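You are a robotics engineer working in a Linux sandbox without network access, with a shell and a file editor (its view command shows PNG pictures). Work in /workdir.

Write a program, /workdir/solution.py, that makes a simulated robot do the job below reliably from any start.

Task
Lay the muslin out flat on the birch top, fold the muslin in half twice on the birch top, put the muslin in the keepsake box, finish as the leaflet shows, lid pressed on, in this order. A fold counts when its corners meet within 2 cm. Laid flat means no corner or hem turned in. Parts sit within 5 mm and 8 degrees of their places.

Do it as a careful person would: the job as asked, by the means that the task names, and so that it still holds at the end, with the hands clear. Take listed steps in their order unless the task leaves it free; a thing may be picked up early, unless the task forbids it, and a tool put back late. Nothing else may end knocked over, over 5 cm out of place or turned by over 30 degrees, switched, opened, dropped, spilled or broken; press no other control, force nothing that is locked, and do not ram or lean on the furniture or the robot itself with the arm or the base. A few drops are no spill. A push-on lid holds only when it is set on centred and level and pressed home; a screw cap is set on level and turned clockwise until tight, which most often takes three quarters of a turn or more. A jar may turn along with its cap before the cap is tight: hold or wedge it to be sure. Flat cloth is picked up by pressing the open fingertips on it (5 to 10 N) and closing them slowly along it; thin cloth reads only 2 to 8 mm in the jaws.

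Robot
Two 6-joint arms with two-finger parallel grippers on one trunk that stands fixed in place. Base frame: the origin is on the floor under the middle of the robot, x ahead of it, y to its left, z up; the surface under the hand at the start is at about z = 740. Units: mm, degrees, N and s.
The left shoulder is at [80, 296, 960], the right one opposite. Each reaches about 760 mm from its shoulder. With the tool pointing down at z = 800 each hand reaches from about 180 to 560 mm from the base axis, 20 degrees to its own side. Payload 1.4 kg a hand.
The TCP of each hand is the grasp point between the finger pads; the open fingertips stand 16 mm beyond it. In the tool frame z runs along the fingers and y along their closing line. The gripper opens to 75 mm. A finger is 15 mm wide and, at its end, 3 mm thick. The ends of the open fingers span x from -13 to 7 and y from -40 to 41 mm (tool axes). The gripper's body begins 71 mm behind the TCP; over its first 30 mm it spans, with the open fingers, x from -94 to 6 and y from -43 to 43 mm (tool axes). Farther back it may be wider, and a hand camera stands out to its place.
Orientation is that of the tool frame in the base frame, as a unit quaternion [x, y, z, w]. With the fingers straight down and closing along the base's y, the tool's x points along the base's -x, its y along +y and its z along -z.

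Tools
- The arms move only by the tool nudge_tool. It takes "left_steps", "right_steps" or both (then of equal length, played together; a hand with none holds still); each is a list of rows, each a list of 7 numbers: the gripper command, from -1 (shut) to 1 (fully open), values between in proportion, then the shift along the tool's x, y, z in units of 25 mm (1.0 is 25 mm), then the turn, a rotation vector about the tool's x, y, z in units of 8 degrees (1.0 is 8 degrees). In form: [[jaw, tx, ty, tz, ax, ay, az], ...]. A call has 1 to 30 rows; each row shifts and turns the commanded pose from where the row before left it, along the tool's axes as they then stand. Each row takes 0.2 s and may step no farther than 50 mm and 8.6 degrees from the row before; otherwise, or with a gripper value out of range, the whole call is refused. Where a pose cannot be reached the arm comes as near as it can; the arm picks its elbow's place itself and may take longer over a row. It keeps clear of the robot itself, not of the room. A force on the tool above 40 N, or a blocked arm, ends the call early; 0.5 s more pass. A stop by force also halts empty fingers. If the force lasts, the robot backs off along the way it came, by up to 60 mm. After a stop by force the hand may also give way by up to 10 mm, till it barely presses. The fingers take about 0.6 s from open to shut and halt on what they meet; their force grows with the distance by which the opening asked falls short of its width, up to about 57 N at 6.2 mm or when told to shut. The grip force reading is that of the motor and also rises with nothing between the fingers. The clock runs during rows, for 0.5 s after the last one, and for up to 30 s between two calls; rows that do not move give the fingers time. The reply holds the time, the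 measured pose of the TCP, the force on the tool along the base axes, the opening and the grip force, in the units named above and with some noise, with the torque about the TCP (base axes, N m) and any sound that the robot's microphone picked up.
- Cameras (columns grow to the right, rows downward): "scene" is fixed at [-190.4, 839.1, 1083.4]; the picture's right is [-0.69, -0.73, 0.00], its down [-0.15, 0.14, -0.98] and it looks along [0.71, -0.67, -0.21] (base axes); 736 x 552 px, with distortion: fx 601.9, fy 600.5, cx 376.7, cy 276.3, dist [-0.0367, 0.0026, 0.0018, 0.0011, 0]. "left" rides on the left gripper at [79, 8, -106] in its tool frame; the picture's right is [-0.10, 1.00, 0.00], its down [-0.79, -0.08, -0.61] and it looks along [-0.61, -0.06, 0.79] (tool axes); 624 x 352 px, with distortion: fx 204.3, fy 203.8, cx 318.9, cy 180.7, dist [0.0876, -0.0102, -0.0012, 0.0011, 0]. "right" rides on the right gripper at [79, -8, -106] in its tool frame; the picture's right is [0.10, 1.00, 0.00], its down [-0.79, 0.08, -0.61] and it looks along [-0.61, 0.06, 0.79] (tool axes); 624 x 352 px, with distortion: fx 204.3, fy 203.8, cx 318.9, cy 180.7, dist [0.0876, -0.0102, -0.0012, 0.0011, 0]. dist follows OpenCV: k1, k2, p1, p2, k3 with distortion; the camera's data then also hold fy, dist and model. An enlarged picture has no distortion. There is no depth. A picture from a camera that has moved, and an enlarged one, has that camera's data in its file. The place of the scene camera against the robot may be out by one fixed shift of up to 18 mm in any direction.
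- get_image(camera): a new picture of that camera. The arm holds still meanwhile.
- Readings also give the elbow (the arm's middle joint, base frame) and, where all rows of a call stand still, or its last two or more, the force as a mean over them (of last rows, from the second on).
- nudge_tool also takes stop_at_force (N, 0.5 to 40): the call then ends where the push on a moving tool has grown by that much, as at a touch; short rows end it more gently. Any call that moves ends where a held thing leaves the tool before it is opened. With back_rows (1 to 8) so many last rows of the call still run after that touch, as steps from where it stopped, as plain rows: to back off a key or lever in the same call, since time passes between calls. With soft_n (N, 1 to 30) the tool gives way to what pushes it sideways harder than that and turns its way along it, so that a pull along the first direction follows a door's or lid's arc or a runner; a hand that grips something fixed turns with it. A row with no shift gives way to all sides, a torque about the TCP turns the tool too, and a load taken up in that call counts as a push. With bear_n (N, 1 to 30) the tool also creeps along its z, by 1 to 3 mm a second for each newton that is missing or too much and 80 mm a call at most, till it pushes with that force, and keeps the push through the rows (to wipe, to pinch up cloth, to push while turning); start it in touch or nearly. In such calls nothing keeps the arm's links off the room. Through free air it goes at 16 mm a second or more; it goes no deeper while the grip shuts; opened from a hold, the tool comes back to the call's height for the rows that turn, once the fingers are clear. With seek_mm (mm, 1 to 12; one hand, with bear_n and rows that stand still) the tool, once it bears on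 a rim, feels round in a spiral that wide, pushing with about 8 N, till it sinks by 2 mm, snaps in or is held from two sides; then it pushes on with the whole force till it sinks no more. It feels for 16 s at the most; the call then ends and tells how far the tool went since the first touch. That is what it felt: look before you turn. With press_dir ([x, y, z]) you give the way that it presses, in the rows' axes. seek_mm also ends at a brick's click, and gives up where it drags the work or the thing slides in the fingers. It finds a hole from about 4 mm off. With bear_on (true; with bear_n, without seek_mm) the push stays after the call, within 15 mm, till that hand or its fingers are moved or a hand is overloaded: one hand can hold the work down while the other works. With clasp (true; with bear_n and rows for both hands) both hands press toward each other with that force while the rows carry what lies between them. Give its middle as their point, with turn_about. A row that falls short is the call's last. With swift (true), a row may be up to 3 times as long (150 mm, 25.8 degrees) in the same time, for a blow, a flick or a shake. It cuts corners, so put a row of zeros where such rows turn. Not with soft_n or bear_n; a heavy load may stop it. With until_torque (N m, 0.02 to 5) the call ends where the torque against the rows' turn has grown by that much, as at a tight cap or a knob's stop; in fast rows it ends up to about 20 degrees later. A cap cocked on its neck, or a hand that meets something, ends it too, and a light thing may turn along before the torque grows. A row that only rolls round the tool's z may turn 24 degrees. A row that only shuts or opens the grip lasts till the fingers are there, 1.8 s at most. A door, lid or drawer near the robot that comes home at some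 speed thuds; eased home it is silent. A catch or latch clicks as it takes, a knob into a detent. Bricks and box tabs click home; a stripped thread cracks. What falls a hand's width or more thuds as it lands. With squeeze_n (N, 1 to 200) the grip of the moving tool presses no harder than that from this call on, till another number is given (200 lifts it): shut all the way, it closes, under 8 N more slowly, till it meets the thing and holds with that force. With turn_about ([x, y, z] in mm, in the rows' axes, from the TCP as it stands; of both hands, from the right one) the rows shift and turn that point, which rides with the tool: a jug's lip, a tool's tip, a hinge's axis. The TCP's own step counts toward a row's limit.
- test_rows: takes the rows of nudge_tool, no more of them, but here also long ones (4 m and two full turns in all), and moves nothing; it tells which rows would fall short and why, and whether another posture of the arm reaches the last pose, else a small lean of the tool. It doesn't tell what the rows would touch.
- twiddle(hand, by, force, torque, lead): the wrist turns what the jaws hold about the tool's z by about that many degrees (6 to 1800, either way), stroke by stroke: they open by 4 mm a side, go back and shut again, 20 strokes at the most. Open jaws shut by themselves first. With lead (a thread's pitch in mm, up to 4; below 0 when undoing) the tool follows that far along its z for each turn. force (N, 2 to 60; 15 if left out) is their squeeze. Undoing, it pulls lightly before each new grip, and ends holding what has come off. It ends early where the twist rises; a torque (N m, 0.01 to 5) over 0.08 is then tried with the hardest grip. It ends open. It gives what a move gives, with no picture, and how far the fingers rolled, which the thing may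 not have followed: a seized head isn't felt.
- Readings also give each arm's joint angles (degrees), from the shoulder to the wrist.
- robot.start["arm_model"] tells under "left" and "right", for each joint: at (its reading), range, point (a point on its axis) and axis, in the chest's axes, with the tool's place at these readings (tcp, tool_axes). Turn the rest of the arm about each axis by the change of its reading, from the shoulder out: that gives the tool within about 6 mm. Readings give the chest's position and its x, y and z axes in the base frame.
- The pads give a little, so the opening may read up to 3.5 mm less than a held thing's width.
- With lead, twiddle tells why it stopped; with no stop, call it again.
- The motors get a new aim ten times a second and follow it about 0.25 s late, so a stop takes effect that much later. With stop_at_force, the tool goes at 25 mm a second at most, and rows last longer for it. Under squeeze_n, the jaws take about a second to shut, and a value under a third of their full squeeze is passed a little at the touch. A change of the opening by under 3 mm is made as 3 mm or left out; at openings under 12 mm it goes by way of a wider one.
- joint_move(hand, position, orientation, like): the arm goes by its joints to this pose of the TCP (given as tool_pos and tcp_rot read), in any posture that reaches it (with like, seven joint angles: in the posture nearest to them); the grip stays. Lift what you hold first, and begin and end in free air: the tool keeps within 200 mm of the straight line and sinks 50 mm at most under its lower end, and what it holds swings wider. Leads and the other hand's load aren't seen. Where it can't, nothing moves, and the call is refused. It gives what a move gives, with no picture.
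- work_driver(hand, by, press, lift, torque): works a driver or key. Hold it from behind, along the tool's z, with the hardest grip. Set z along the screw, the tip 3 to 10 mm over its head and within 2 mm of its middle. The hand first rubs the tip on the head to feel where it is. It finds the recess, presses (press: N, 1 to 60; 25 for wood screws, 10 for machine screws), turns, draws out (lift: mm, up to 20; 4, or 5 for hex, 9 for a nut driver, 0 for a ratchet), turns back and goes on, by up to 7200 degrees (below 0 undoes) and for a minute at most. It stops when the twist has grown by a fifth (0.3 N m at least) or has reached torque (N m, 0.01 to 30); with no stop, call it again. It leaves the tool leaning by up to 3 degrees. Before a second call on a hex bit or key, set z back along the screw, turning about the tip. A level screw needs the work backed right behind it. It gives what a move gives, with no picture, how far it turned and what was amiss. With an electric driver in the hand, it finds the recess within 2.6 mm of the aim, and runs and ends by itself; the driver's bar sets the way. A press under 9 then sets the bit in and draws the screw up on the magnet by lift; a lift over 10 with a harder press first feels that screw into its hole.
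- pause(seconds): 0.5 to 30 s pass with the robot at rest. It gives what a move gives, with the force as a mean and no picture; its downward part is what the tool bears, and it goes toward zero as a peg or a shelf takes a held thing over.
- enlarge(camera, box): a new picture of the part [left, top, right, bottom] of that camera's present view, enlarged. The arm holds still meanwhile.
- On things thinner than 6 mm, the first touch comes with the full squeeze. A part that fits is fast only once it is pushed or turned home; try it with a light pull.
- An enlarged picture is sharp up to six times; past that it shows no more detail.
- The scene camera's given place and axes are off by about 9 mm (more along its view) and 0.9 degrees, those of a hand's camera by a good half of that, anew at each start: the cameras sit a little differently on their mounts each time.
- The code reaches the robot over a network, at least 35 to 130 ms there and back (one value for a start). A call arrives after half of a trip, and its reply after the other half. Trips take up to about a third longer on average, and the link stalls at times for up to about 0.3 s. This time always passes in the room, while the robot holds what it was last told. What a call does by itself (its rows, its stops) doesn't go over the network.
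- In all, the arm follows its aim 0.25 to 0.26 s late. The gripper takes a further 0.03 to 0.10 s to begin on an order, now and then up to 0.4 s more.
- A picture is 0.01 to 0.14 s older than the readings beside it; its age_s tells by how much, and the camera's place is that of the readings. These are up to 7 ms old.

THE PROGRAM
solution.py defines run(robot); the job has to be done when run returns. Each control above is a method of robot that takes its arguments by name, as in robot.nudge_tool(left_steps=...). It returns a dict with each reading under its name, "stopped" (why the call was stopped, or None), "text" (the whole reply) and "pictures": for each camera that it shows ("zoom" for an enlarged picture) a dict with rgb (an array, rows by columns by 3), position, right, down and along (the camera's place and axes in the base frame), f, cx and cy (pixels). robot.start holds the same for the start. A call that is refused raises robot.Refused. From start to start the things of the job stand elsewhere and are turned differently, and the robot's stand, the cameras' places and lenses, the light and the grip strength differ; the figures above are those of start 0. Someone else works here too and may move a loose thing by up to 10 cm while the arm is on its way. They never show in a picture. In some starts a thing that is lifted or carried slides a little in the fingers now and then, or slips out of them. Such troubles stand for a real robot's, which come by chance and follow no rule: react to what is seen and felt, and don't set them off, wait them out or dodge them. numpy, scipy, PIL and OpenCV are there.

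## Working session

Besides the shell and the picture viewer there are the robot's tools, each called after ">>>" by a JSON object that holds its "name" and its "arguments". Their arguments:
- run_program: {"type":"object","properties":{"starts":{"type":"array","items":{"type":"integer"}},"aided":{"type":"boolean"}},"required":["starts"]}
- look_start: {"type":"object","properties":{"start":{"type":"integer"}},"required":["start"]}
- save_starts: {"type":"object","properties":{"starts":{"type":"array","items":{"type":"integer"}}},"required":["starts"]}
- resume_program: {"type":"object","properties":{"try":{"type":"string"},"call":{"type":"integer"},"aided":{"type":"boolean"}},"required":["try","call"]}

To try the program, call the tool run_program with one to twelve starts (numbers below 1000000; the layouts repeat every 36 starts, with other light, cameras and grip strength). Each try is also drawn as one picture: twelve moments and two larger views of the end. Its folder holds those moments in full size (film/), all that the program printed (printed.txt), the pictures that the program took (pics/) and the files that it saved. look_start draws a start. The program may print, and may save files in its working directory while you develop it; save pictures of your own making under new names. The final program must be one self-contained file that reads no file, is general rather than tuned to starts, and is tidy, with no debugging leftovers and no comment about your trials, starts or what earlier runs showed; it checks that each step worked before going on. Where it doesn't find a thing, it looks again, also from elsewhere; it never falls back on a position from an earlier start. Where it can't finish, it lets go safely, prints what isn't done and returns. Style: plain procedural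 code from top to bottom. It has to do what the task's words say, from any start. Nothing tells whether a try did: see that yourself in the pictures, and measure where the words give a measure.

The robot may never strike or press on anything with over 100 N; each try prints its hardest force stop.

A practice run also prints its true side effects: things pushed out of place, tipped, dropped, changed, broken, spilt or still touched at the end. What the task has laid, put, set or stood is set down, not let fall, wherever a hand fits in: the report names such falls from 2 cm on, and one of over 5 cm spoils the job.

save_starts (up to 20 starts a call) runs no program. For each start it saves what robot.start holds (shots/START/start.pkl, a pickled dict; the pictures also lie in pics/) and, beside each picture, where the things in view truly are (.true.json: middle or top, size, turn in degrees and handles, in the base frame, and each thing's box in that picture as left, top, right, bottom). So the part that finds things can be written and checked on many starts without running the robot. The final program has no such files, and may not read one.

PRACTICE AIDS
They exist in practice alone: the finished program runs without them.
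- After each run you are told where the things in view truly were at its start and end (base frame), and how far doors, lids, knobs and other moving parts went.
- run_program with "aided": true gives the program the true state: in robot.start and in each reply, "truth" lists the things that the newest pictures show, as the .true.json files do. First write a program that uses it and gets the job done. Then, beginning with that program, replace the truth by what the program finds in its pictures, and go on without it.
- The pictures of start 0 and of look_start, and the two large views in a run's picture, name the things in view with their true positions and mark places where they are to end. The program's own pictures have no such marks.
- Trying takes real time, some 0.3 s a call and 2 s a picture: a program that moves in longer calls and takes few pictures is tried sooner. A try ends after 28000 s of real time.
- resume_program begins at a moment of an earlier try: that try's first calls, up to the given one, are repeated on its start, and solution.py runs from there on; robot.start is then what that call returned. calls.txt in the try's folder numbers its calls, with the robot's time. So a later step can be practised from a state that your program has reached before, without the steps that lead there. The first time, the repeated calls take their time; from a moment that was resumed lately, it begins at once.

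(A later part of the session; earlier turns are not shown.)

```bash
cd /workdir; cp -r src dev/src_130; for s in 72 74 76 79 81 87 89 92 94 96 99; do echo "== $s"; grep -E "MEET (once|twice|stowed)|FLAT|creases|stowed|seated |DONE|!!|REFUSED|retrieve|stow_muslin|fold_once" runs/130_start$s/out.txt | cut -c1-200; done
```

```text
== 72
[153 t185]   !! nudge_tool ['stopped in row 5 (right hand): the held thing left the tool; the commanded pose is now the measured one'] ['g', 'pinch', 'close_on_cloth', 'send', 'send'] ('left', array([
[250 t325] FLAT
[265 t353]   fold_once -> True
[268 t355] MEET once [ 26. 271. 273. 255. 258.   4.]
[268 t355]    creases 235 [136.8 280.9]
[328 t440]   !! nudge_tool ["right hand out of reach, approached as far as the arm can: row 5 (row 5: the arm would meet the robot's body; short by 6.0 mm and 2.0 degrees)"] ['uncurl', 'move', '<genex
[328 t441]   REFUSED joint_move it found no way there; nothing moved ['move', '<genexpr>', 'send', 'send', 'renew_aim']
[334 t450] FLAT
[351 t479]   fold_once -> True
[354 t481] MEET once [ 12. 275. 270. 272. 267.   6.]
[354 t481]    creases 31 [133.5 280.5]
[412 t569]    creases 70 [146.7 139.6]
[412 t569]   fold_again -> (array([146.7, 139.6]), array([ 3.,  3., -0.,  5.]), 'creases', np.int64(70))
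[412 t569] MEET twice [ 7. 11. 13. 16. 17.  2.]
[412 t569]    creases 70 [146.7 139.6]
[507 t709]   stow_muslin -> True [np.float64(19.735277725322888)]
[515 t719]   stowed -> True
[515 t719] MEET stowed [ 8. 16. 16. 14. 13.  2.]
[515 t719] MARK stowed
[629 t835]   seated tray True err [-2.3  2.1 -0.4] yaw 0.3 tilt 0/0
[629 t835] MEET seated [ 7. 16. 16. 14. 13.  2.]
[630 t837] DONE tray
[720 t925]   seated tin True err [-2.8  1.8  1.9] yaw -3.4 tilt 0/0
[720 t925] MEET seated [ 8. 16. 16. 14. 13.  2.]
[721 t927] DONE tin
[814 t1016]   seated brick True err [-1.2  2.1 -0.9] yaw -0.2 tilt 1/0
[814 t1016] MEET seated [ 8. 16. 17. 13. 13.  2.]
[815 t1018] DONE brick
[906 t1101]   !! nudge_tool ['heard: snap'] ['shift', 'move', '<genexpr>', 'send', 'send'] ('left', array([  1.9,  31.9, 103.1,  46.2,  -5.1,   1.8]), array([ -2.4,  29. ,   0. , 102.3,  49.5,  93.7, 
[914 t1111]   seated lid True err [-2.   1.6 -0.8] yaw -0.1 tilt 0/0
[914 t1111] MEET seated [ 8. 16. 17. 13. 13.  2.]
[915 t1112] DONE lid
== 74
[166 t223] FLAT
[181 t252]   fold_once -> True
[184 t254] MEET once [273. 272.  18.   4. 265. 264.]
[184 t254]    creases 125 [138.  280.5]
[257 t366]    creases 30 [142.3 138. ]
[257 t366]   fold_again -> (array([142.3, 138. ]), array([2., 5., 2., 2.]), 'creases', np.int64(30))
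[257 t366] MEET twice [10.  7.  6.  5.  6.  7.]
[257 t366]    creases 30 [142.3 138. ]
[352 t514]   stow_muslin -> True [np.float64(20.975547859573396)]
[360 t524]   stowed -> True
[360 t524] MEET stowed [9. 9. 9. 2. 3. 1.]
[360 t524] MARK stowed
[479 t654]   seated tray True err [-1.9  2.  -0.5] yaw -0.1 tilt 0/0
[479 t654] MEET seated [9. 9. 9. 4. 4. 2.]
[480 t655] DONE tray
[586 t774]   seated tin True err [-2.7  2.8  1.5] yaw 6.7 tilt 1/0
[586 t774] MEET seated [9. 9. 9. 4. 4. 2.]
[587 t776] DONE tin
[713 t900]   seated brick True err [-2.8  2.8 -0.9] yaw -0.9 tilt 1/0
[713 t900] MEET seated [9. 9. 9. 3. 3. 2.]
[714 t902] DONE brick
[810 t996]   !! nudge_tool ['heard: snap'] ['lower', 'move', '<genexpr>', 'send', 'send'] ('left', array([  4.4,  29.4, 105.3,  43.9,  -0.6,   4.9]), array([ -4.4,  27.5,   0. , 104. ,  47.4,  90.1,  
[822 t1009]   seated lid True err [-2.8  2.8 -0.4] yaw 0.1 tilt 1/0
[822 t1009] MEET seated [9. 9. 9. 3. 3. 2.]
[823 t1011] DONE lid
== 76
[125 t148]   !! nudge_tool ['stopped in row 8 (left hand): the held thing left the tool; the commanded pose is now the measured one'] ['g', 'pinch', 'close_on_cloth', 'send', 'send'] ('left', array([-
[252 t352] FLAT
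[283 t412]   fold_once -> True
[286 t414] MEET once [265. 284.  11.  26. 257. 275.]
[533 t772] FLAT
[548 t800]   fold_once -> True
[551 t802] MEET once [264. 272.   5.  19. 267. 274.]
[551 t802]    creases 2 [139.1 279.1]
[626 t916]    creases 23 [144.7 137.4]
[626 t916]   fold_again -> (array([144.7, 137.4]), array([1., 5., 2., 3.]), 'creases', np.int64(23))
[626 t916] MEET twice [13.  9. 10.  7. 12. 13.]
[626 t916]    creases 23 [144.7 137.4]
[728 t1067]   stow_muslin -> True [np.float64(20.713588542319727)]
[736 t1078]   stowed -> True
[736 t1078] MEET stowed [ 8.  7. 11.  2. 10. 10.]
[736 t1078] MARK stowed
[874 t1228]   seated tray True err [-2.5  3.1 -1.5] yaw -0.6 tilt 1/0
[874 t1228] MEET seated [ 8.  7. 11.  2. 10. 10.]
[875 t1230] DONE tray
[969 t1327]   seated tin True err [-3.4  3.2  0.2] yaw -5.6 tilt 1/0
[969 t1327] MEET seated [ 9.  8. 11.  2. 10. 10.]
[970 t1329] DONE tin
[1057 t1419]   seated brick True err [-3.6  3.1 -1.4] yaw -0.2 tilt 1/0
[1057 t1419] MEET seated [ 8.  7. 11.  3. 10. 10.]
[1058 t1421] DONE brick
== 79
[215 t283] FLAT
[230 t306]   fold_once -> True
[233 t308] MEET once [ 13. 276. 268. 268. 260.  14.]
[233 t308]    creases 0 [138.  280.5]
[292 t399]    creases 92 [146.6 143.5]
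[292 t399]   fold_again -> (array([146.6, 143.5]), array([3., 8., 5., 6.]), 'creases', np.int64(92))
[292 t399] MEET twice [ 5. 14. 23. 11. 18. 21.]
[292 t399]    creases 92 [146.6 143.5]
[386 t539]   stow_muslin -> True [np.float64(9.081242814064767)]
[394 t549]   stowed -> True
[394 t549] MEET stowed [12. 20. 37. 14. 26. 26.]
[394 t549] MARK stowed
[516 t672]   seated tray True err [-1.7  2.5  0.3] yaw -0.2 tilt 1/0
[516 t672] MEET seated [11. 20. 37. 15. 26. 27.]
[517 t674] DONE tray
[614 t768]   seated tin True err [-0.9  2.2  1.5] yaw 2.8 tilt 1/0
[614 t768] MEET seated [11. 20. 37. 15. 26. 27.]
[615 t769] DONE tin
[702 t858]   seated brick True err [-1.5  2.5  0.6] yaw 0.2 tilt 2/0
[702 t858] MEET seated [11. 20. 37. 15. 26. 27.]
[703 t859] DONE brick
[795 t945]   !! nudge_tool ['heard: snap'] ['shift', 'move', '<genexpr>', 'send', 'send'] ('left', array([-10.6,  32. , 103. ,  44. ,  -0.4, -11.2]), array([ 11. ,  29.5,   0. , 101.3,  49.1,  89.4,  
[803 t955]   seated lid True err [-1.1  2.3 -0.2] yaw 0.2 tilt 1/0
[803 t955] MEET seated [10. 20. 37. 15. 27. 27.]
[804 t956] DONE lid
== 81
[68 t80]   !! nudge_tool ['stopped in row 1 (right hand): the held thing left the tool; the commanded pose is now the measured one'] ['carry', 'move', '<genexpr>', 'send', 'send'] ('right', array([ 15
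[196 t240] FLAT
[212 t262]   fold_once -> True
[215 t264] MEET once [271. 271.   1.   2. 270. 270.]
[215 t264]    creases 0 [139.  280.6]
[314 t402]    creases 71 [141.3 138. ]
[314 t402]   fold_again -> (array([141.3, 138. ]), array([3., 2., 3., 0.]), 'creases', np.int64(71))
[314 t402] MEET twice [7. 6. 5. 1. 4. 5.]
[314 t402]    creases 71 [141.3 138. ]
[410 t542]   stow_muslin -> True [np.float64(24.624839686386167)]
[418 t552]   stowed -> True
[418 t552] MEET stowed [4. 6. 4. 2. 8. 9.]
[418 t552] MARK stowed
[463 t599]   !! nudge_tool ['stopped in row 16 (right hand): the held thing left the tool; the commanded pose is now the measured one'] ['carry', 'move', '<genexpr>', 'send', 'send'] ('right', array([
[580 t719]   seated tray True err [-0.1  3.4  0.2] yaw 0.1 tilt 1/0
[580 t719] MEET seated [4. 6. 4. 3. 8. 9.]
[581 t720] DONE tray
[678 t816]   seated tin False err [-1.5  2.9  3.5] yaw 1.8 tilt 1/0
[678 t816] MEET seated [4. 6. 4. 3. 8. 9.]
[682 t820]   seated tin False err [-1.   2.5  3.3] yaw 1.7 tilt 1/0
[682 t820] MEET seated [4. 6. 4. 3. 8. 9.]
[701 t839]   !! nudge_tool ['heard: crack'] ['g', 'take', 'grip', 'send', 'send'] ('left', array([  7.1,  39.3,  93.3,  52. ,  -0.8, -77.2]), array([-7.9, 40. ,  0. , 91.8, 53.4, 90.6, 77.4]))
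[711 t857]   !! nudge_tool ['right hand out of reach, approached as far as the arm can: row 15 (row 15: the arm would meet the other arm; short by 24.0 mm and 2.0 degrees)'] ['look', 'move', '<genexpr
[756 t918]   !! nudge_tool ['right hand out of reach, approached as far as the arm can: row 15 (row 15: the arm would meet the other arm; short by 22.0 mm and 2.0 degrees)'] ['look', 'move', '<genexpr
[759 t922]   !! nudge_tool ['right hand out of reach, approached as far as the arm can: row 2 (row 2: the arm would meet the other arm; short by 3.0 mm and 2.0 degrees)'] ['look', 'move', '<genexpr>',
[759 t923]   REFUSED joint_move it found no way there; nothing moved ['move', '<genexpr>', 'send', 'send', 'renew_aim']
== 87
[152 t184]   !! nudge_tool ['stopped in row 6 (left hand): the held thing left the tool; the commanded pose is now the measured one'] ['g', 'pinch', 'close_on_cloth', 'send', 'send'] ('left', array([-
[162 t202]   !! nudge_tool ['left hand out of reach, approached as far as the arm can: row 2 (row 2: the arm would meet the other arm; short by 12.0 mm and 0.0 degrees)'] ['lay', 'let_go', '<genexpr>'
[162 t203]   REFUSED joint_move it found no way there; nothing moved ['let_go', '<genexpr>', 'send', 'send', 'renew_aim']
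[162 t203]   REFUSED joint_move it found no way there; nothing moved ['let_go', '<genexpr>', 'send', 'send', 'renew_aim']
[185 t243]   !! nudge_tool ['left hand out of reach, approached as far as the arm can: row 2 (row 2: the arm would meet the other arm; short by 6.0 mm and 0.0 degrees)'] ['lay', 'let_go', '<genexpr>',
[186 t244]   REFUSED joint_move it found no way there; nothing moved ['let_go', '<genexpr>', 'send', 'send', 'renew_aim']
[213 t273] FLAT
[229 t306]   fold_once -> True
[232 t308] MEET once [273. 276.  29.  10. 254. 256.]
[232 t308]    creases 372 [139.1 279.3]
[330 t437] FLAT
[347 t466]   fold_once -> True
[350 t468] MEET once [275. 279.  23.   7. 256. 260.]
[350 t468]    creases 0 [138.3 280.1]
[423 t582]    creases 547 [144.3 139.2]
[423 t582]   fold_again -> (array([144.3, 139.2]), array([1., 8., 2., 2.]), 'creases', np.int64(547))
[423 t582] MEET twice [16. 15. 20.  2. 11. 10.]
[423 t582]    creases 547 [144.3 139.2]
[539 t745]   stow_muslin -> True [np.float64(22.563984419046577)]
[547 t755]   stowed -> True
[547 t755] MEET stowed [25. 11. 18. 23.  7. 17.]
[547 t755] MARK stowed
[668 t878]   seated tray True err [-3.4  3.3 -1.3] yaw 0.4 tilt 0/0
[668 t878] MEET seated [25. 12. 18. 23.  7. 16.]
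[669 t879] DONE tray
[764 t972]   seated tin True err [-3.8  3.7  0.2] yaw 3.3 tilt 1/0
[764 t972] MEET seated [25. 11. 18. 23.  7. 16.]
[765 t974] DONE tin
[854 t1062]   seated brick True err [-2.9  3.5 -1.9] yaw -0.4 tilt 0/0
[854 t1062] MEET seated [25. 11. 18. 22.  7. 16.]
[855 t1064] DONE brick
[947 t1150]   !! nudge_tool ['heard: snap'] ['lower', 'move', '<genexpr>', 'send', 'send'] ('left', array([  5.8,  15.5, 124.2,  33.3,  -2.2,   8.7]), array([ -5.2,  14.3,   0. , 122.6,  37.1,  91.5, 
[960 t1164]   seated lid True err [-4.   2.4 -0.9] yaw -0.1 tilt 1/0
[960 t1164] MEET seated [24. 10. 18. 22.  6. 17.]
[961 t1165] DONE lid
== 89
[166 t208] FLAT
[181 t235]   fold_once -> True
[184 t237] MEET once [274. 279.  17.   8. 265. 270.]
[184 t237]    creases 278 [138.  280.5]
[281 t358] FLAT
[297 t385]   fold_once -> True
[300 t387] MEET once [276. 278.   7.   6. 273. 275.]
[300 t387]    creases 0 [138.  280.5]
[357 t475]    creases 146 [147.  140.4]
[357 t475]   fold_again -> (array([147. , 140.4]), array([ 2., 12.,  1.,  2.]), 'creases', np.int64(146))
[357 t475] MEET twice [13.  9.  4.  4. 12.  9.]
[357 t475]    creases 146 [147.  140.4]
[473 t636]   stow_muslin -> True [np.float64(24.48160235006108)]
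[481 t646]   stowed -> True
[481 t646] MEET stowed [26. 13.  8. 19. 22. 10.]
[481 t646] MARK stowed
[727 t878]   seated tray True err [-1.5  1.7  0.1] yaw -0.4 tilt 0/0
[727 t878] MEET seated [26. 14.  9. 20. 21. 10.]
[728 t880] DONE tray
[818 t966]   seated tin True err [-1.8  1.6  2.4] yaw -2.4 tilt 0/0
[818 t966] MEET seated [26. 14.  9. 20. 21. 10.]
[819 t967] DONE tin
[929 t1067]   seated brick True err [-0.4  2.8 -0.7] yaw -0.8 tilt 1/0
[929 t1067] MEET seated [25. 13.  8. 18. 21. 11.]
[930 t1069] DONE brick
[1023 t1152]   !! nudge_tool ['heard: snap'] ['lower', 'move', '<genexpr>', 'send', 'send'] ('left', array([  6.6,  22.7, 115.5,  43.1,   2.1,   6.8]), array([ -6.7,  20.2,   0. , 115.3,  46.2,  87.8,
[1033 t1162]   seated lid True err [-1.9  0.9 -0.3] yaw -0.4 tilt 1/0
[1033 t1162] MEET seated [26. 13.  9. 19. 21. 10.]
[1034 t1164] DONE lid
== 92
[151 t183]   !! nudge_tool ['stopped in row 3 (left hand): the held thing left the tool; the commanded pose is now the measured one'] ['pinch', 'move_both', '<genexpr>', 'send', 'send'] ('left', array
[179 t225] FLAT
[195 t253]   fold_once -> True
[198 t255] MEET once [272. 279.  13.  13. 262. 269.]
[198 t255]    creases 21 [140.5 281.2]
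[254 t346]    creases 1269 [144.4 144.8]
[254 t346]   fold_again -> (array([144.4, 144.8]), array([ 3., 12.,  4.,  3.]), 'creases', np.int64(1269))
[254 t346] MEET twice [17. 19. 17. 14.  4. 18.]
[254 t346]    creases 1269 [144.4 144.8]
[284 t394]   retrieve_muslin -> None []
[390 t547] FLAT
[405 t573]   fold_once -> True
[408 t575] MEET once [273. 271.   6.  23. 269. 266.]
[408 t575]    creases 6 [138.4 279.2]
[465 t663]    creases 88 [142.9 138.5]
[465 t663]   fold_again -> (array([142.9, 138.5]), array([2., 3., 2., 2.]), 'creases', np.int64(88))
[465 t663] MEET twice [14. 13.  3.  5. 11. 10.]
[465 t663]    creases 88 [142.9 138.5]
[559 t802]   stow_muslin -> True [np.float64(22.646193361387574)]
[567 t812]   stowed -> True
[567 t812] MEET stowed [20. 23.  8.  7. 13. 14.]
[567 t812] MARK stowed
[690 t933]   seated tray True err [-0.1  3.7 -0.3] yaw 0.4 tilt 0/0
[690 t933] MEET seated [20. 22.  7.  7. 13. 15.]
[691 t935] DONE tray
[884 t1109]   seated tin False err [-1.5  2.4  3.3] yaw -2.6 tilt 4/0
[884 t1109] MEET seated [20. 22.  7.  7. 13. 15.]
[888 t1114]   seated tin False err [-1.4  2.9  3.2] yaw -2.6 tilt 3/0
[888 t1114] MEET seated [20. 22.  7.  7. 13. 15.]
[900 t1129]   !! nudge_tool ['right hand out of reach, approached as far as the arm can: row 15 (row 15: the arm would meet the other arm; short by 20.0 mm and 2.0 degrees)'] ['look', 'move', '<genexp
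[932 t1174]   !! nudge_tool ['right hand out of reach, approached as far as the arm can: row 15 (row 15: the arm would meet the other arm; short by 23.0 mm and 2.0 degrees)'] ['look', 'move', '<genexp
== 94
[201 t276] FLAT
[216 t303]   fold_once -> True
[219 t305] MEET once [263. 272.  14.  14. 256. 264.]
[219 t305]    creases 203 [139.5 279. ]
[290 t404] FLAT
[305 t431]   fold_once -> True
[308 t433] MEET once [260. 274.  12.  20. 256. 270.]
[308 t433]    creases 0 [139.5 280.5]
[380 t550]    creases 60 [149.8 140.4]
[380 t550]   fold_again -> (array([149.8, 140.4]), array([ 2., 11.,  2.,  5.]), 'creases', np.int64(60))
[380 t550] MEET twice [21. 11. 12. 17. 21.  6.]
[380 t550]    creases 60 [149.8 140.4]
[494 t719]   stow_muslin -> True [np.float64(23.077121862723445)]
[502 t730]   stowed -> True
[502 t730] MEET stowed [13. 16. 12.  4.  3.  6.]
[502 t730] MARK stowed
[646 t888]   seated tray True err [-0.9  4.6  0.8] yaw -0.6 tilt 1/0
[646 t888] MEET seated [14. 15. 12.  4.  3.  5.]
[647 t890] DONE tray
[733 t981]   seated tin True err [-2.3  4.5  3.1] yaw 1.4 tilt 2/0
[733 t981] MEET seated [14. 15. 12.  4.  3.  5.]
[734 t983] DONE tin
[823 t1077]   seated brick True err [-1.7  5.   1.3] yaw -1.1 tilt 2/0
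[823 t1077] MEET seated [13. 16. 12.  4.  3.  6.]
[824 t1078] DONE brick
[920 t1173]   !! nudge_tool ['heard: snap'] ['lower', 'move', '<genexpr>', 'send', 'send'] ('left', array([  5.6,  28.5, 106.6,  43.1,   0.6,   2.2]), array([ -5.1,  27.8,   0. , 103.9,  48.4,  89.4, 
[932 t1186]   seated lid True err [-1.6  4.   0.4] yaw -0.0 tilt 0/0
[932 t1186] MEET seated [12. 15. 11.  4.  3.  5.]
[933 t1188] DONE lid
== 96
[166 t213] FLAT
[181 t240]   fold_once -> True
[184 t242] MEET once [271. 272.  18.  17. 257. 257.]
[184 t242]    creases 0 [138.  277.5]
[260 t363]    creases 156 [143.6 140.6]
[260 t363]   fold_again -> (array([143.6, 140.6]), array([ 2., 10.,  3.,  1.]), 'creases', np.int64(156))
[260 t363] MEET twice [14. 12. 13.  7.  7.  7.]
[260 t363]    creases 156 [143.6 140.6]
[357 t510]   stow_muslin -> True [np.float64(17.451126685255957)]
[365 t520]   stowed -> True
[365 t520] MEET stowed [35. 14. 10. 31. 27. 13.]
[365 t520] MARK stowed
[479 t644]   seated tray True err [-1.1  2.2 -0. ] yaw -0.2 tilt 1/0
[479 t644] MEET seated [36. 14. 10. 31. 27. 13.]
[480 t646] DONE tray
[567 t738]   seated tin True err [-1.3  1.4  1.9] yaw -2.9 tilt 1/0
[567 t738] MEET seated [36. 14. 10. 31. 27. 13.]
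[568 t740] DONE tin
[655 t835]   seated brick True err [-1.2  3.  -0.1] yaw -0.1 tilt 1/0
[655 t835] MEET seated [35. 14. 10. 31. 27. 13.]
[656 t837] DONE brick
[746 t925]   !! nudge_tool ['heard: snap'] ['lower', 'move', '<genexpr>', 'send', 'send'] ('left', array([-11.1,  31.8, 101.6,  47.5,  -0.7, -11.9]), array([11. , 30.3,  0. , 99.5, 51. , 90.1, 11.7]))
[755 t936]   seated lid True err [-1.5  1.4 -0.5] yaw 0.3 tilt 0/0
[755 t936] MEET seated [38. 16. 13. 34. 29. 14.]
[756 t938] DONE lid
== 99
[167 t213] FLAT
[197 t267]   fold_once -> True
[200 t269] MEET once [264. 268.   9.   7. 264. 267.]
[200 t269]    creases 1 [141.6 279.7]
[272 t376]    creases 68 [142.8 139.9]
[272 t376]   fold_again -> (array([142.8, 139.9]), array([1., 4., 2., 5.]), 'creases', np.int64(68))
[272 t376] MEET twice [9. 6. 9. 3. 3. 5.]
[272 t376]    creases 68 [142.8 139.9]
[391 t541]   stow_muslin -> True [np.float64(19.358145753630485)]
[399 t551]   stowed -> True
[399 t551] MEET stowed [ 5.  8.  8.  5. 12. 15.]
[399 t551] MARK stowed
[513 t666]   seated tray True err [-1.7  3.4 -0.5] yaw 0.0 tilt 0/0
[513 t666] MEET seated [ 5.  7.  8.  4. 12. 14.]
[514 t668] DONE tray
[612 t761]   seated tin True err [-4.   3.5  2. ] yaw -0.3 tilt 1/0
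[612 t761] MEET seated [ 5.  7.  8.  4. 12. 14.]
[613 t763] DONE tin
[698 t847]   seated brick True err [-3.2  4.1 -1. ] yaw 0.4 tilt 1/0
[698 t847] MEET seated [ 5.  7.  8.  4. 12. 15.]
[699 t849] DONE brick
[788 t930]   !! nudge_tool ['heard: snap'] ['shift', 'move', '<genexpr>', 'send', 'send'] ('left', array([  6. ,  30.1, 105.9,  41.2,   1.2,   4.9]), array([ -6. ,  27. ,   0. , 104.9,  45.5,  87.8,  
[796 t940]   seated lid True err [-3.7  3.1 -0.2] yaw 0.6 tilt 1/0
[796 t940] MEET seated [ 6.  8.  7.  4. 12. 15.]
[797 t941] DONE lid
```

```bash
cd /workdir; cat runs/130_start83/out.txt | cut -c1-250; for s in 81 92; do echo == $s; sed -n '/MARK stowed/,$p' runs/130_start$s/out.txt | cut -c1-230; done
```

```text
[32 t41]   fit_arms 0.12162729548321743
[36 t49]   recognise tray True err [-2.1 -3.9 -2.2] yaw 0.2 tilt 0/0
[40 t54]   recognise tin False 
[44 t58]   recognise tin False 
[48 t64]   recognise tin False 
[52 t68]   recognise tin False 
[58 t75] end; real 154
== 81
[418 t552] MARK stowed
[422 t556]   recognise box True err [ 0.7  2.4 -0.2] yaw -0.3 tilt 0/0
[443 t579]   recognise box True err [-1.2  2.2  0.1] yaw -0.1 tilt 0/0
[444 t581]   slide_box -> None []
[448 t585]   recognise tray True err [ 0.2 -6.  -1.7] yaw -0.2 tilt 0/0
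[448 t585]    plan right tray (array([ 564.5, -268.6,  767.1]), array([-2., 10., -0.]), (49.3, 75)) err [ 0.2 -6.  -1.7] yaw -0.2 tilt 0/0
[450 t588]    plan right tray (array([ 563.4, -266.3,  766.7]), array([-2., 10., -0.]), (49.3, 75)) err [-0.8 -3.6 -2.1] yaw 0.1 tilt 0/0
[461 t598]   take right tray True 49.8 [-6.9  0.8 22.1]
[463 t599]   !! nudge_tool ['stopped in row 16 (right hand): the held thing left the tool; the commanded pose is now the measured one'] ['carry', 'move', '<genexpr>', 'send', 'send'] ('right', array([44.9, 40.2, 89.9, 44.7,  6.3, 
[466 t606]   set_down -> False ['right', 'tray']
[471 t613]   recognise tray True err [0.4 0.1 1.5] yaw 0.9 tilt 1/0
[471 t613]    plan right tray (array([356.5, -29.3, 764.5]), array([3., 0., 0.]), (49.3, 75)) err [0.4 0.1 1.5] yaw 0.9 tilt 1/0
[473 t616]    plan right tray (array([357.2, -30.6, 763.1]), array([3., 0., 0.]), (49.3, 75)) err [ 1.2 -1.3  0.1] yaw 0.6 tilt 0/0
[488 t629]   take right tray False 75.0 [-7.8  0.8 24.4]
[493 t637]   recognise tray True err [ 1.9 -0.3  3.1] yaw 0.4 tilt 1/0
[493 t637]    plan left tray (array([358. , -29.7, 766.1]), array([2., 0., 0.]), (49.3, 75)) err [ 1.9 -0.3  3.1] yaw 0.4 tilt 1/0
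[495 t638]    plan left tray (array([357.9, -29.7, 765.7]), array([3., 0., 0.]), (49.3, 75)) err [ 1.9 -0.3  2.7] yaw 0.5 tilt 0/0
[507 t650]   take left tray True 49.8 [-8.1  0.1 24. ]
[524 t665]   set_down -> True ['left', 'tray']
[529 t671]   recognise box True err [-0.8  2.5  0.1] yaw -0.0 tilt 0/0
[533 t676]   recognise tray True err [1.2 0.6 2.6] yaw 0.6 tilt 0/0
[533 t676]    plan left tray (array([347.2,   4.5, 765.6]), array([1., 0., 0.]), (49.3, 75)) err [1.2 0.6 2.6] yaw 0.6 tilt 0/0
[535 t678]    plan left tray (array([347.5,   4. , 765.1]), array([1., 0., 0.]), (49.3, 75)) err [1.5 0.1 2.1] yaw 0.6 tilt 0/0
[547 t688]   take left tray True 49.9 [-8.2  0.1 22.7]
[572 t710]   insert -> . ['tray']
[580 t719]   seated tray True err [-0.1  3.4  0.2] yaw 0.1 tilt 1/0
[580 t719]     truth tray [72.  0. 11.] -90.0 0 [776.0, 796.0] box [374.0, 316.0, 775.0] -90.0
[580 t719] MEET seated [4. 6. 4. 3. 8. 9.]
[580 t719]   pack -> True ['tray']
[581 t720] MARK tray
[581 t720] DONE tray
[585 t725]   recognise tin True err [-1.3 -7.3 -1.9] yaw 2.0 tilt 1/0
[585 t725]    plan right tin (array([ 561.7, -409.4,  771.1]), array([-45.,  15.,   0.]), (41, 67)) err [-1.3 -7.3 -1.9] yaw 2.0 tilt 1/0
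[587 t728]    plan right tin (array([ 558.5, -409.9,  771.5]), array([-15.,  15.,   0.]), (41, 67)) err [-3.5 -6.  -1.5] yaw 2.0 tilt 1/0
[600 t741]   take right tin True 39.4 [ 2.6 -0.1 25.5]
[617 t759]   set_down -> True ['right', 'tin']
[622 t766]   recognise box True err [-1.3  1.4  0.1] yaw -0.2 tilt 0/0
[626 t771]   recognise tin True err [1.1 0.  3.7] yaw 3.0 tilt 0/0
[626 t771]    plan left tin (array([352.1,   1. , 771.2]), array([-0.,  0.,  0.]), (41, 67)) err [1.1 0.  3.7] yaw 3.0 tilt 0/0
[628 t773]    plan left tin (array([352.4,   0.9, 771.1]), array([-0.,  0.,  0.]), (41, 67)) err [ 1.4 -0.1  3.6] yaw 3.0 tilt 1/0
[640 t784]   take left tin True 39.4 [-0.3 -0.5 26. ]
[670 t807]   insert -> . ['tin']
[678 t816]   seated tin False err [-1.5  2.9  3.5] yaw 1.8 tilt 1/0
[678 t816]     truth tin [75.  0. 17.] -47.0 0 [780.0, 805.0] box [374.0, 316.0, 775.0] -90.0
[678 t816] MEET seated [4. 6. 4. 3. 8. 9.]
[678 t816]   pack -> . ['tin']
[682 t820]   seated tin False err [-1.   2.5  3.3] yaw 1.7 tilt 1/0
[682 t820]     truth tin [75.  0. 17.] -47.0 0 [780.0, 805.0] box [374.0, 316.0, 775.0] -90.0
[682 t820] MEET seated [4. 6. 4. 3. 8. 9.]
[687 t826]   recognise tin True err [-0.3  2.7  1.4] yaw 2.0 tilt 2/0
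[687 t826]    plan left tin (array([448.7, 318.7, 808.9]), array([90.,  0.,  0.]), (41, 67)) err [-0.3  2.7  1.4] yaw 2.0 tilt 2/0
[689 t830]    plan left tin (array([449.8, 319. , 806.9]), array([-270.,    0.,    0.]), (41, 67)) err [ 0.8  2.9 -0.6] yaw 2.0 tilt 3/0
[701 t839]   !! nudge_tool ['heard: crack'] ['g', 'take', 'grip', 'send', 'send'] ('left', array([  7.1,  39.3,  93.3,  52. ,  -0.8, -77.2]), array([-7.9, 40. ,  0. , 91.8, 53.4, 90.6, 77.4]))
[704 t847]   take left tin False 67.1 [-1.1 -3.4 26.7]
[709 t854]   recognise tin True err [-0.8  2.7  1.5] yaw 1.0 tilt 2/0
[709 t854]    plan left tin None err [-0.8  2.7  1.5] yaw 1.0 tilt 2/0
[709 t854]   take left tin False 75.0 [-1.1 -3.4 26.7]
[711 t857]   !! nudge_tool ['right hand out of reach, approached as far as the arm can: row 15 (row 15: the arm would meet the other arm; short by 24.0 mm and 2.0 degrees)'] ['look', 'move', '<genexpr>', 'send', 'send'] ('right', 
[715 t863]   recognise tin True err [166.  -53.  -37.5] yaw 0.9 tilt 9/0
[715 t863]    plan right tin None err [166.  -53.  -37.5] yaw 0.9 tilt 9/0
[715 t863]   take right tin False 75.0 [-1.1 -3.4 26.7]
[720 t872]   recognise tin False err [166.  -53.  -37.5] yaw 0.9 tilt 9/0
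[724 t877]   recognise tin False err [166.  -53.  -37.5] yaw 0.9 tilt 9/0
[728 t882]   recognise tin False err [166.  -53.  -37.5] yaw 0.9 tilt 9/0
[732 t887]   recognise tin True err [1.7 1.1 1. ] yaw 1.0 tilt 0/0
[732 t887]    plan left tin (array([447.7, 317.1, 808.5]), array([90.,  0.,  0.]), (41, 67)) err [1.7 1.1 1. ] yaw 1.0 tilt 0/0
[734 t891]    plan left tin (array([446.7, 317.6, 808.9]), array([-270.,    0.,    0.]), (41, 67)) err [0.7 1.6 1.4] yaw 1.0 tilt 0/0
[749 t908]   take left tin False 67.1 [-0.9 -2.8 26.1]
[754 t915]   recognise tin True err [-0.3  2.3  1.2] yaw 1.0 tilt 2/0
[754 t915]    plan left tin None err [-0.3  2.3  1.2] yaw 1.0 tilt 2/0
[754 t915]   take left tin False 75.0 [-0.9 -2.8 26.1]
[756 t918]   !! nudge_tool ['right hand out of reach, approached as far as the arm can: row 15 (row 15: the arm would meet the other arm; short by 22.0 mm and 2.0 degrees)'] ['look', 'move', '<genexpr>', 'send', 'send'] ('right', 
[759 t922]   !! nudge_tool ['right hand out of reach, approached as far as the arm can: row 2 (row 2: the arm would meet the other arm; short by 3.0 mm and 2.0 degrees)'] ['look', 'move', '<genexpr>', 'send', 'send'] ('right', arr
[759 t923]   REFUSED joint_move it found no way there; nothing moved ['move', '<genexpr>', 'send', 'send', 'renew_aim']
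[760 t923]   recognise tin True err [ 2.  -2.6  3.4] yaw 1.0 tilt 2/0
[760 t923]    plan right tin None err [ 2.  -2.6  3.4] yaw 1.0 tilt 2/0
[760 t923]   take right tin False 75.0 [-0.9 -2.8 26.1]
[765 t931]   recognise tin True err [-1.2  2.3  3.4] yaw 1.0 tilt 2/0
[765 t931]    plan left tin None err [-1.2  2.3  3.4] yaw 1.0 tilt 2/0
[765 t931]   take left tin False 75.0 [-0.9 -2.8 26.1]
[772 t940] end; real 2115
== 92
[567 t812] MARK stowed
[571 t816]   recognise box True err [ 2.5  2.6 -0. ] yaw -0.8 tilt 0/0
[593 t841]   recognise box True err [-0.8  3.  -0. ] yaw -0.5 tilt 0/0
[594 t842]   slide_box -> None []
[598 t847]   recognise tray True err [-0.6 -5.  -3. ] yaw 0.2 tilt 0/0
[598 t847]    plan right tray (array([ 554.7, -250.6,  765.7]), array([-2., 10., -0.]), (49.3, 75)) err [-0.6 -5.  -3. ] yaw 0.2 tilt 0/0
[600 t849]    plan right tray (array([ 554.6, -249. ,  765.1]), array([-2., 10.,  0.]), (49.3, 75)) err [-0.6 -3.3 -3.6] yaw 0.3 tilt 0/0
[611 t859]   take right tray True 49.8 [-6.8  0.5 24.1]
[628 t877]   set_down -> True ['right', 'tray']
[633 t883]   recognise box True err [-0.5  3.1 -0.1] yaw -0.4 tilt 0/0
[637 t888]   recognise tray True err [-0.4  2.2  1.1] yaw -0.4 tilt 1/0
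[637 t888]    plan left tray (array([343.6,   4.2, 764.1]), array([-0.,  0.,  0.]), (49.3, 75)) err [-0.4  2.2  1.1] yaw -0.4 tilt 1/0
[639 t890]    plan left tray (array([344.1,   3.8, 763.5]), array([-0.,  0.,  0.]), (49.3, 75)) err [0.1 1.8 0.5] yaw -0.4 tilt 0/0
[651 t900]   take left tray True 49.8 [-7.3  0.9 23.8]
[682 t925]   insert -> . ['tray']
[690 t933]   seated tray True err [-0.1  3.7 -0.3] yaw 0.4 tilt 0/0
[690 t933]     truth tray [70.  1. 11.] -90.0 0 [776.0, 796.0] box [377.0, 317.0, 775.0] -89.0
[690 t933] MEET seated [20. 22.  7.  7. 13. 15.]
[690 t933]   pack -> True ['tray']
[691 t935] MARK tray
[691 t935] DONE tray
[695 t940]   recognise tin True err [-2.5 -6.  -2.1] yaw -2.0 tilt 1/0
[695 t940]    plan right tin (array([ 579.3, -397.6,  770.4]), array([-15.,  20.,   0.]), (41, 67)) err [-2.5 -6.  -2.1] yaw -2.0 tilt 1/0
[697 t943]    plan right tin (array([ 579.1, -397.6,  770.7]), array([-15.,  15.,  -0.]), (41, 67)) err [-3.9 -5.7 -2.3] yaw -2.0 tilt 1/0
[710 t954]   take right tin True 39.6 [ 1.  -0.1 24.5]
[727 t972]   set_down -> True ['right', 'tin']
[732 t979]   recognise box True err [-0.3  3.4 -0.1] yaw -0.5 tilt 0/0
[736 t984]   recognise tin True err [-0.4  1.6  3.6] yaw -2.0 tilt 1/0
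[736 t984]    plan left tin (array([351.6,   4.6, 771.1]), array([-0.,  0.,  0.]), (41, 67)) err [-0.4  1.6  3.6] yaw -2.0 tilt 1/0
[738 t986]    plan left tin (array([351.6,   4.6, 770.6]), array([-0.,  0.,  0.]), (41, 67)) err [-0.4  1.6  3.1] yaw -2.0 tilt 0/0
[750 t996]   take left tin True 39.6 [-1.3 -1.2 28.3]
[777 t1018]   insert -> . ['tin']
[795 t1029]   insert -> . ['tin']
[811 t1040]   insert -> . ['tin']
[826 t1056]   set_down -> True ['left', 'tin']
[826 t1056]   pack -> False ['tin']
[831 t1062]   recognise box True err [-0.4  3.  -0.1] yaw -0.5 tilt 0/0
[835 t1068]   recognise tin True err [-0.6  1.8  3.5] yaw -3.0 tilt 1/0
[835 t1068]    plan left tin (array([354.4,   4.8, 771. ]), array([0., 0., 0.]), (41, 67)) err [-0.6  1.8  3.5] yaw -3.0 tilt 1/0
[837 t1070]    plan left tin (array([354.4,   4.7, 770.7]), array([-0.,  0.,  0.]), (41, 67)) err [-0.6  1.7  3.2] yaw -3.0 tilt 0/0
[849 t1080]   take left tin True 39.4 [ 0.2  0.5 27.6]
[876 t1101]   insert -> . ['tin']
[884 t1109]   seated tin False err [-1.5  2.4  3.3] yaw -2.6 tilt 4/0
[884 t1109]     truth tin [75.  0. 17.] -177.0 0 [780.0, 805.0] box [377.0, 317.0, 775.0] -89.0
[884 t1109] MEET seated [20. 22.  7.  7. 13. 15.]
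[884 t1109]   pack -> . ['tin']
[888 t1114]   seated tin False err [-1.4  2.9  3.2] yaw -2.6 tilt 3/0
[888 t1114]     truth tin [75.  0. 17.] -177.0 0 [780.0, 805.0] box [377.0, 317.0, 775.0] -89.0
[888 t1114] MEET seated [20. 22.  7.  7. 13. 15.]
[893 t1120]   recognise tin True err [-0.1  3.   2.1] yaw -3.0 tilt 1/0
[893 t1120]    plan left tin None err [-0.1  3.   2.1] yaw -3.0 tilt 1/0
[893 t1120]   take left tin False 75.0 [ 1.7  0.1 27.5]
[898 t1127]   recognise tin True err [-0.4  3.   1.8] yaw -3.0 tilt 0/0
[898 t1127]    plan left tin None err [-0.4  3.   1.8] yaw -3.0 tilt 0/0
[898 t1127]   take left tin False 75.0 [ 1.7  0.1 27.5]
[900 t1129]   !! nudge_tool ['right hand out of reach, approached as far as the arm can: row 15 (row 15: the arm would meet the other arm; short by 20.0 mm and 2.0 degrees)'] ['look', 'move', '<genexpr>', 'send', 'send'] ('right',
[904 t1135]   recognise tin True err [ 2.8 -0.9  3.5] yaw -3.0 tilt 3/0
[904 t1135]    plan right tin None err [ 2.8 -0.9  3.5] yaw -3.0 tilt 3/0
[904 t1135]   take right tin False 74.4 [ 1.7  0.1 27.5]
[909 t1143]   recognise tin True err [-0.3  2.7  1.6] yaw -3.0 tilt 0/0
[909 t1143]    plan left tin None err [-0.3  2.7  1.6] yaw -3.0 tilt 0/0
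[909 t1143]   take left tin False 75.0 [ 1.7  0.1 27.5]
[914 t1150]   recognise tin True err [-0.9  3.   2.2] yaw -3.0 tilt 1/0
[914 t1150]    plan left tin (array([451.1, 320. , 809.7]), array([90.,  0.,  0.]), (41, 67)) err [-0.9  3.   2.2] yaw -3.0 tilt 1/0
[916 t1154]    plan left tin None err [0.5 3.5 0.9] yaw -3.0 tilt 1/0
[930 t1171]   take left tin False 66.6 [-0.4 -0.6 30.9]
[932 t1174]   !! nudge_tool ['right hand out of reach, approached as far as the arm can: row 15 (row 15: the arm would meet the other arm; short by 23.0 mm and 2.0 degrees)'] ['look', 'move', '<genexpr>', 'send', 'send'] ('right',
[936 t1180]   recognise tin True err [4.  0.5 3.1] yaw -7.0 tilt 3/0
[936 t1180]    plan right tin None err [4.  0.5 3.1] yaw -7.0 tilt 3/0
[936 t1180]   take right tin False 74.4 [-0.4 -0.6 30.9]
[941 t1188]   recognise tin True err [-0.1  3.5  2. ] yaw -7.0 tilt 1/0
[941 t1188]    plan left tin None err [-0.1  3.5  2. ] yaw -7.0 tilt 1/0
[941 t1188]   take left tin False 74.6 [-0.4 -0.6 30.9]
[948 t1197] end; real 2665
```

```bash
cd /workdir; for s in 72 74 76 79 81 87 89 92 94 96 99; do echo "== $s $(grep -E 'truth (tray|tin|brick)' runs/130_start$s/out.txt | sed -E 's/.*truth ([a-z]+) (\[[^]]*\]).*/\1\2/' | tr -s ' ' | tr '\n' ' ')"; tac runs/130_start$s/out.txt | sed -n '/MARK stowed/,/MEET twice/p' | tac | grep -E "MEET|ERR|take_over|!!" | cut -c1-150 | sed -E 's/^\[([0-9]+) t[0-9]+\]/\1/' | tr -s ' ' ; done
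```

```text
== 72 tray[72. -2. 11.] tin[72. -2. 17.] brick[68. 79. 17.] 
412 MEET twice [ 7. 11. 13. 16. 17. 2.]
412 ERR twice [[-4, -3, -1], [-5, -1, -8], [4, 2, 5], [6, 2, 5]]
466 MEET watch [ 4. 12. 11. 14. 12. 2.]
491 MEET watch [13. 15. 14. 23. 23. 3.]
501 take_overhang -> True 3.0
501 MEET overhang [ 7. 16. 13. 15. 13. 2.]
515 MEET stowed [ 8. 16. 16. 14. 13. 2.]
== 74 tray[69. 2. 11.] tin[70. 0. 17.] brick[66. 82. 17.] 
257 MEET twice [10. 7. 6. 5. 6. 7.]
257 ERR twice [[-1, -1, 5], [1, 1, -4], [1, 3, 0], [-1, -3, -1]]
310 MEET watch [8. 7. 8. 3. 5. 7.]
336 MEET watch [21. 17. 14. 6. 9. 7.]
346 take_overhang -> True 3.0
346 MEET overhang [11. 6. 4. 6. 12. 8.]
360 MEET stowed [9. 9. 9. 2. 3. 1.]
== 76 tray[69. 0. 11.] tin[69. 0. 17.] brick[68. 81. 17.] 
626 MEET twice [13. 9. 10. 7. 12. 13.]
626 ERR twice [[0, -6, -4], [2, 7, 2], [-1, 3, -4], [-1, -4, 6]]
683 MEET watch [10. 8. 11. 4. 11. 13.]
711 MEET watch [10. 10. 13. 9. 13. 20.]
721 take_overhang -> True 2.7
721 MEET overhang [13. 14. 4. 3. 10. 11.]
736 MEET stowed [ 8. 7. 11. 2. 10. 10.]
== 79 tray[73. -1. 11.] tin[69. 1. 17.] brick[70. 81. 17.] 
292 MEET twice [ 5. 14. 23. 11. 18. 21.]
292 ERR twice [[-6, -5, -6], [-3, -2, -2], [8, -3, -4], [1, 9, 12]]
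346 MEET watch [ 3. 15. 23. 14. 20. 22.]
370 MEET watch [ 6. 13. 28. 13. 22. 25.]
380 take_overhang -> True 2.9
380 MEET overhang [ 3. 17. 20. 14. 18. 22.]
394 MEET stowed [12. 20. 37. 14. 26. 26.]
== 81 tray[72. 0. 11.] tin[75. 0. 17.] tin[75. 0. 17.] 
314 MEET twice [7. 6. 5. 1. 4. 5.]
314 ERR twice [[-1, -4, 1], [0, 2, -1], [0, 1, -2], [1, 1, 3]]
366 MEET watch [5. 5. 7. 1. 4. 5.]
392 MEET watch [ 5. 8. 11. 7. 10. 17.]
404 take_overhang -> True 2.9
404 MEET overhang [ 6. 7. 9. 2. 9. 10.]
418 MEET stowed [4. 6. 4. 2. 8. 9.]
== 87 tray[69. 1. 11.] tin[69. 1. 17.] brick[67. 81. 17.] 
423 MEET twice [16. 15. 20. 2. 11. 10.]
423 ERR twice [[3, -5, 10], [3, 1, -4], [1, 0, -4], [-8, 5, -2]]
478 MEET watch [16. 16. 21. 2. 10. 11.]
504 MEET watch [30. 19. 23. 12. 14. 11.]
521 MEET watch [36. 22. 25. 14. 16. 11.]
533 take_overhang -> True 2.9
533 MEET overhang [35. 11. 20. 24. 15. 9.]
547 MEET stowed [25. 11. 18. 23. 7. 17.]
== 89 tray[72. 3. 11.] tin[72. 2. 17.] brick[66. 82. 17.] 
357 MEET twice [13. 9. 4. 4. 12. 9.]
357 ERR twice [[5, -2, 3], [-6, 3, -1], [-2, 2, -1], [4, -4, -1]]
412 MEET watch [20. 15. 11. 5. 14. 9.]
440 MEET watch [29. 16. 14. 13. 19. 9.]
457 MEET watch [30. 17. 12. 13. 21. 10.]
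467 take_overhang -> True 3.0
467 MEET overhang [42. 19. 18. 25. 24. 6.]
481 MEET stowed [26. 13. 8. 19. 22. 10.]
== 92 tray[70. 1. 11.] tin[75. 0. 17.] tin[75. 0. 17.] 
465 MEET twice [14. 13. 3. 5. 11. 10.]
465 ERR twice [[4, 5, 4], [-3, -3, -5], [-2, -5, -1], [1, 3, 3]]
518 MEET watch [18. 20. 10. 5. 9. 10.]
543 MEET watch [32. 23. 11. 18. 24. 12.]
553 take_overhang -> True 3.0
553 MEET overhang [16. 20. 7. 5. 10. 13.]
567 MEET stowed [20. 23. 8. 7. 13. 14.]
== 94 tray[73. 2. 11.] tin[73. 3. 17.] brick[71. 82. 17.] 
380 MEET twice [21. 11. 12. 17. 21. 6.]
380 ERR twice [[4, 2, 8], [-8, 8, -7], [-1, -5, 0], [5, -6, -1]]
433 MEET watch [13. 12. 12. 6. 13. 8.]
459 MEET watch [20. 15. 12. 10. 15. 7.]
475 MEET watch [20. 16. 13. 9. 14. 8.]
487 take_overhang -> True 2.9
487 MEET overhang [19. 16. 14. 7. 6. 4.]
502 MEET stowed [13. 16. 12. 4. 3. 6.]
== 96 tray[72. 2. 11.] tin[72. 2. 17.] brick[69. 81. 17.] 
260 MEET twice [14. 12. 13. 7. 7. 7.]
260 ERR twice [[5, 0, 8], [-1, 4, -4], [1, -3, -3], [-5, -1, -1]]
314 MEET watch [11. 8. 8. 6. 5. 2.]
340 MEET watch [28. 8. 9. 21. 20. 3.]
350 take_overhang -> True 2.9
350 MEET overhang [34. 9. 6. 28. 29. 3.]
365 MEET stowed [35. 14. 10. 31. 27. 13.]
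== 99 tray[69. 1. 11.] tin[71. 0. 17.] brick[67. 80. 17.] 
272 MEET twice [9. 6. 9. 3. 3. 5.]
272 ERR twice [[1, -6, -1], [-1, 3, -1], [2, 1, -1], [-2, 2, 2]]
329 MEET watch [8. 5. 7. 4. 3. 2.]
357 MEET watch [9. 6. 8. 4. 6. 7.]
374 MEET watch [8. 5. 8. 5. 6. 8.]
385 take_overhang -> True 2.8
385 MEET overhang [ 9. 9. 5. 1. 9. 10.]
399 MEET stowed [ 5. 8. 8. 5. 12. 15.]
```

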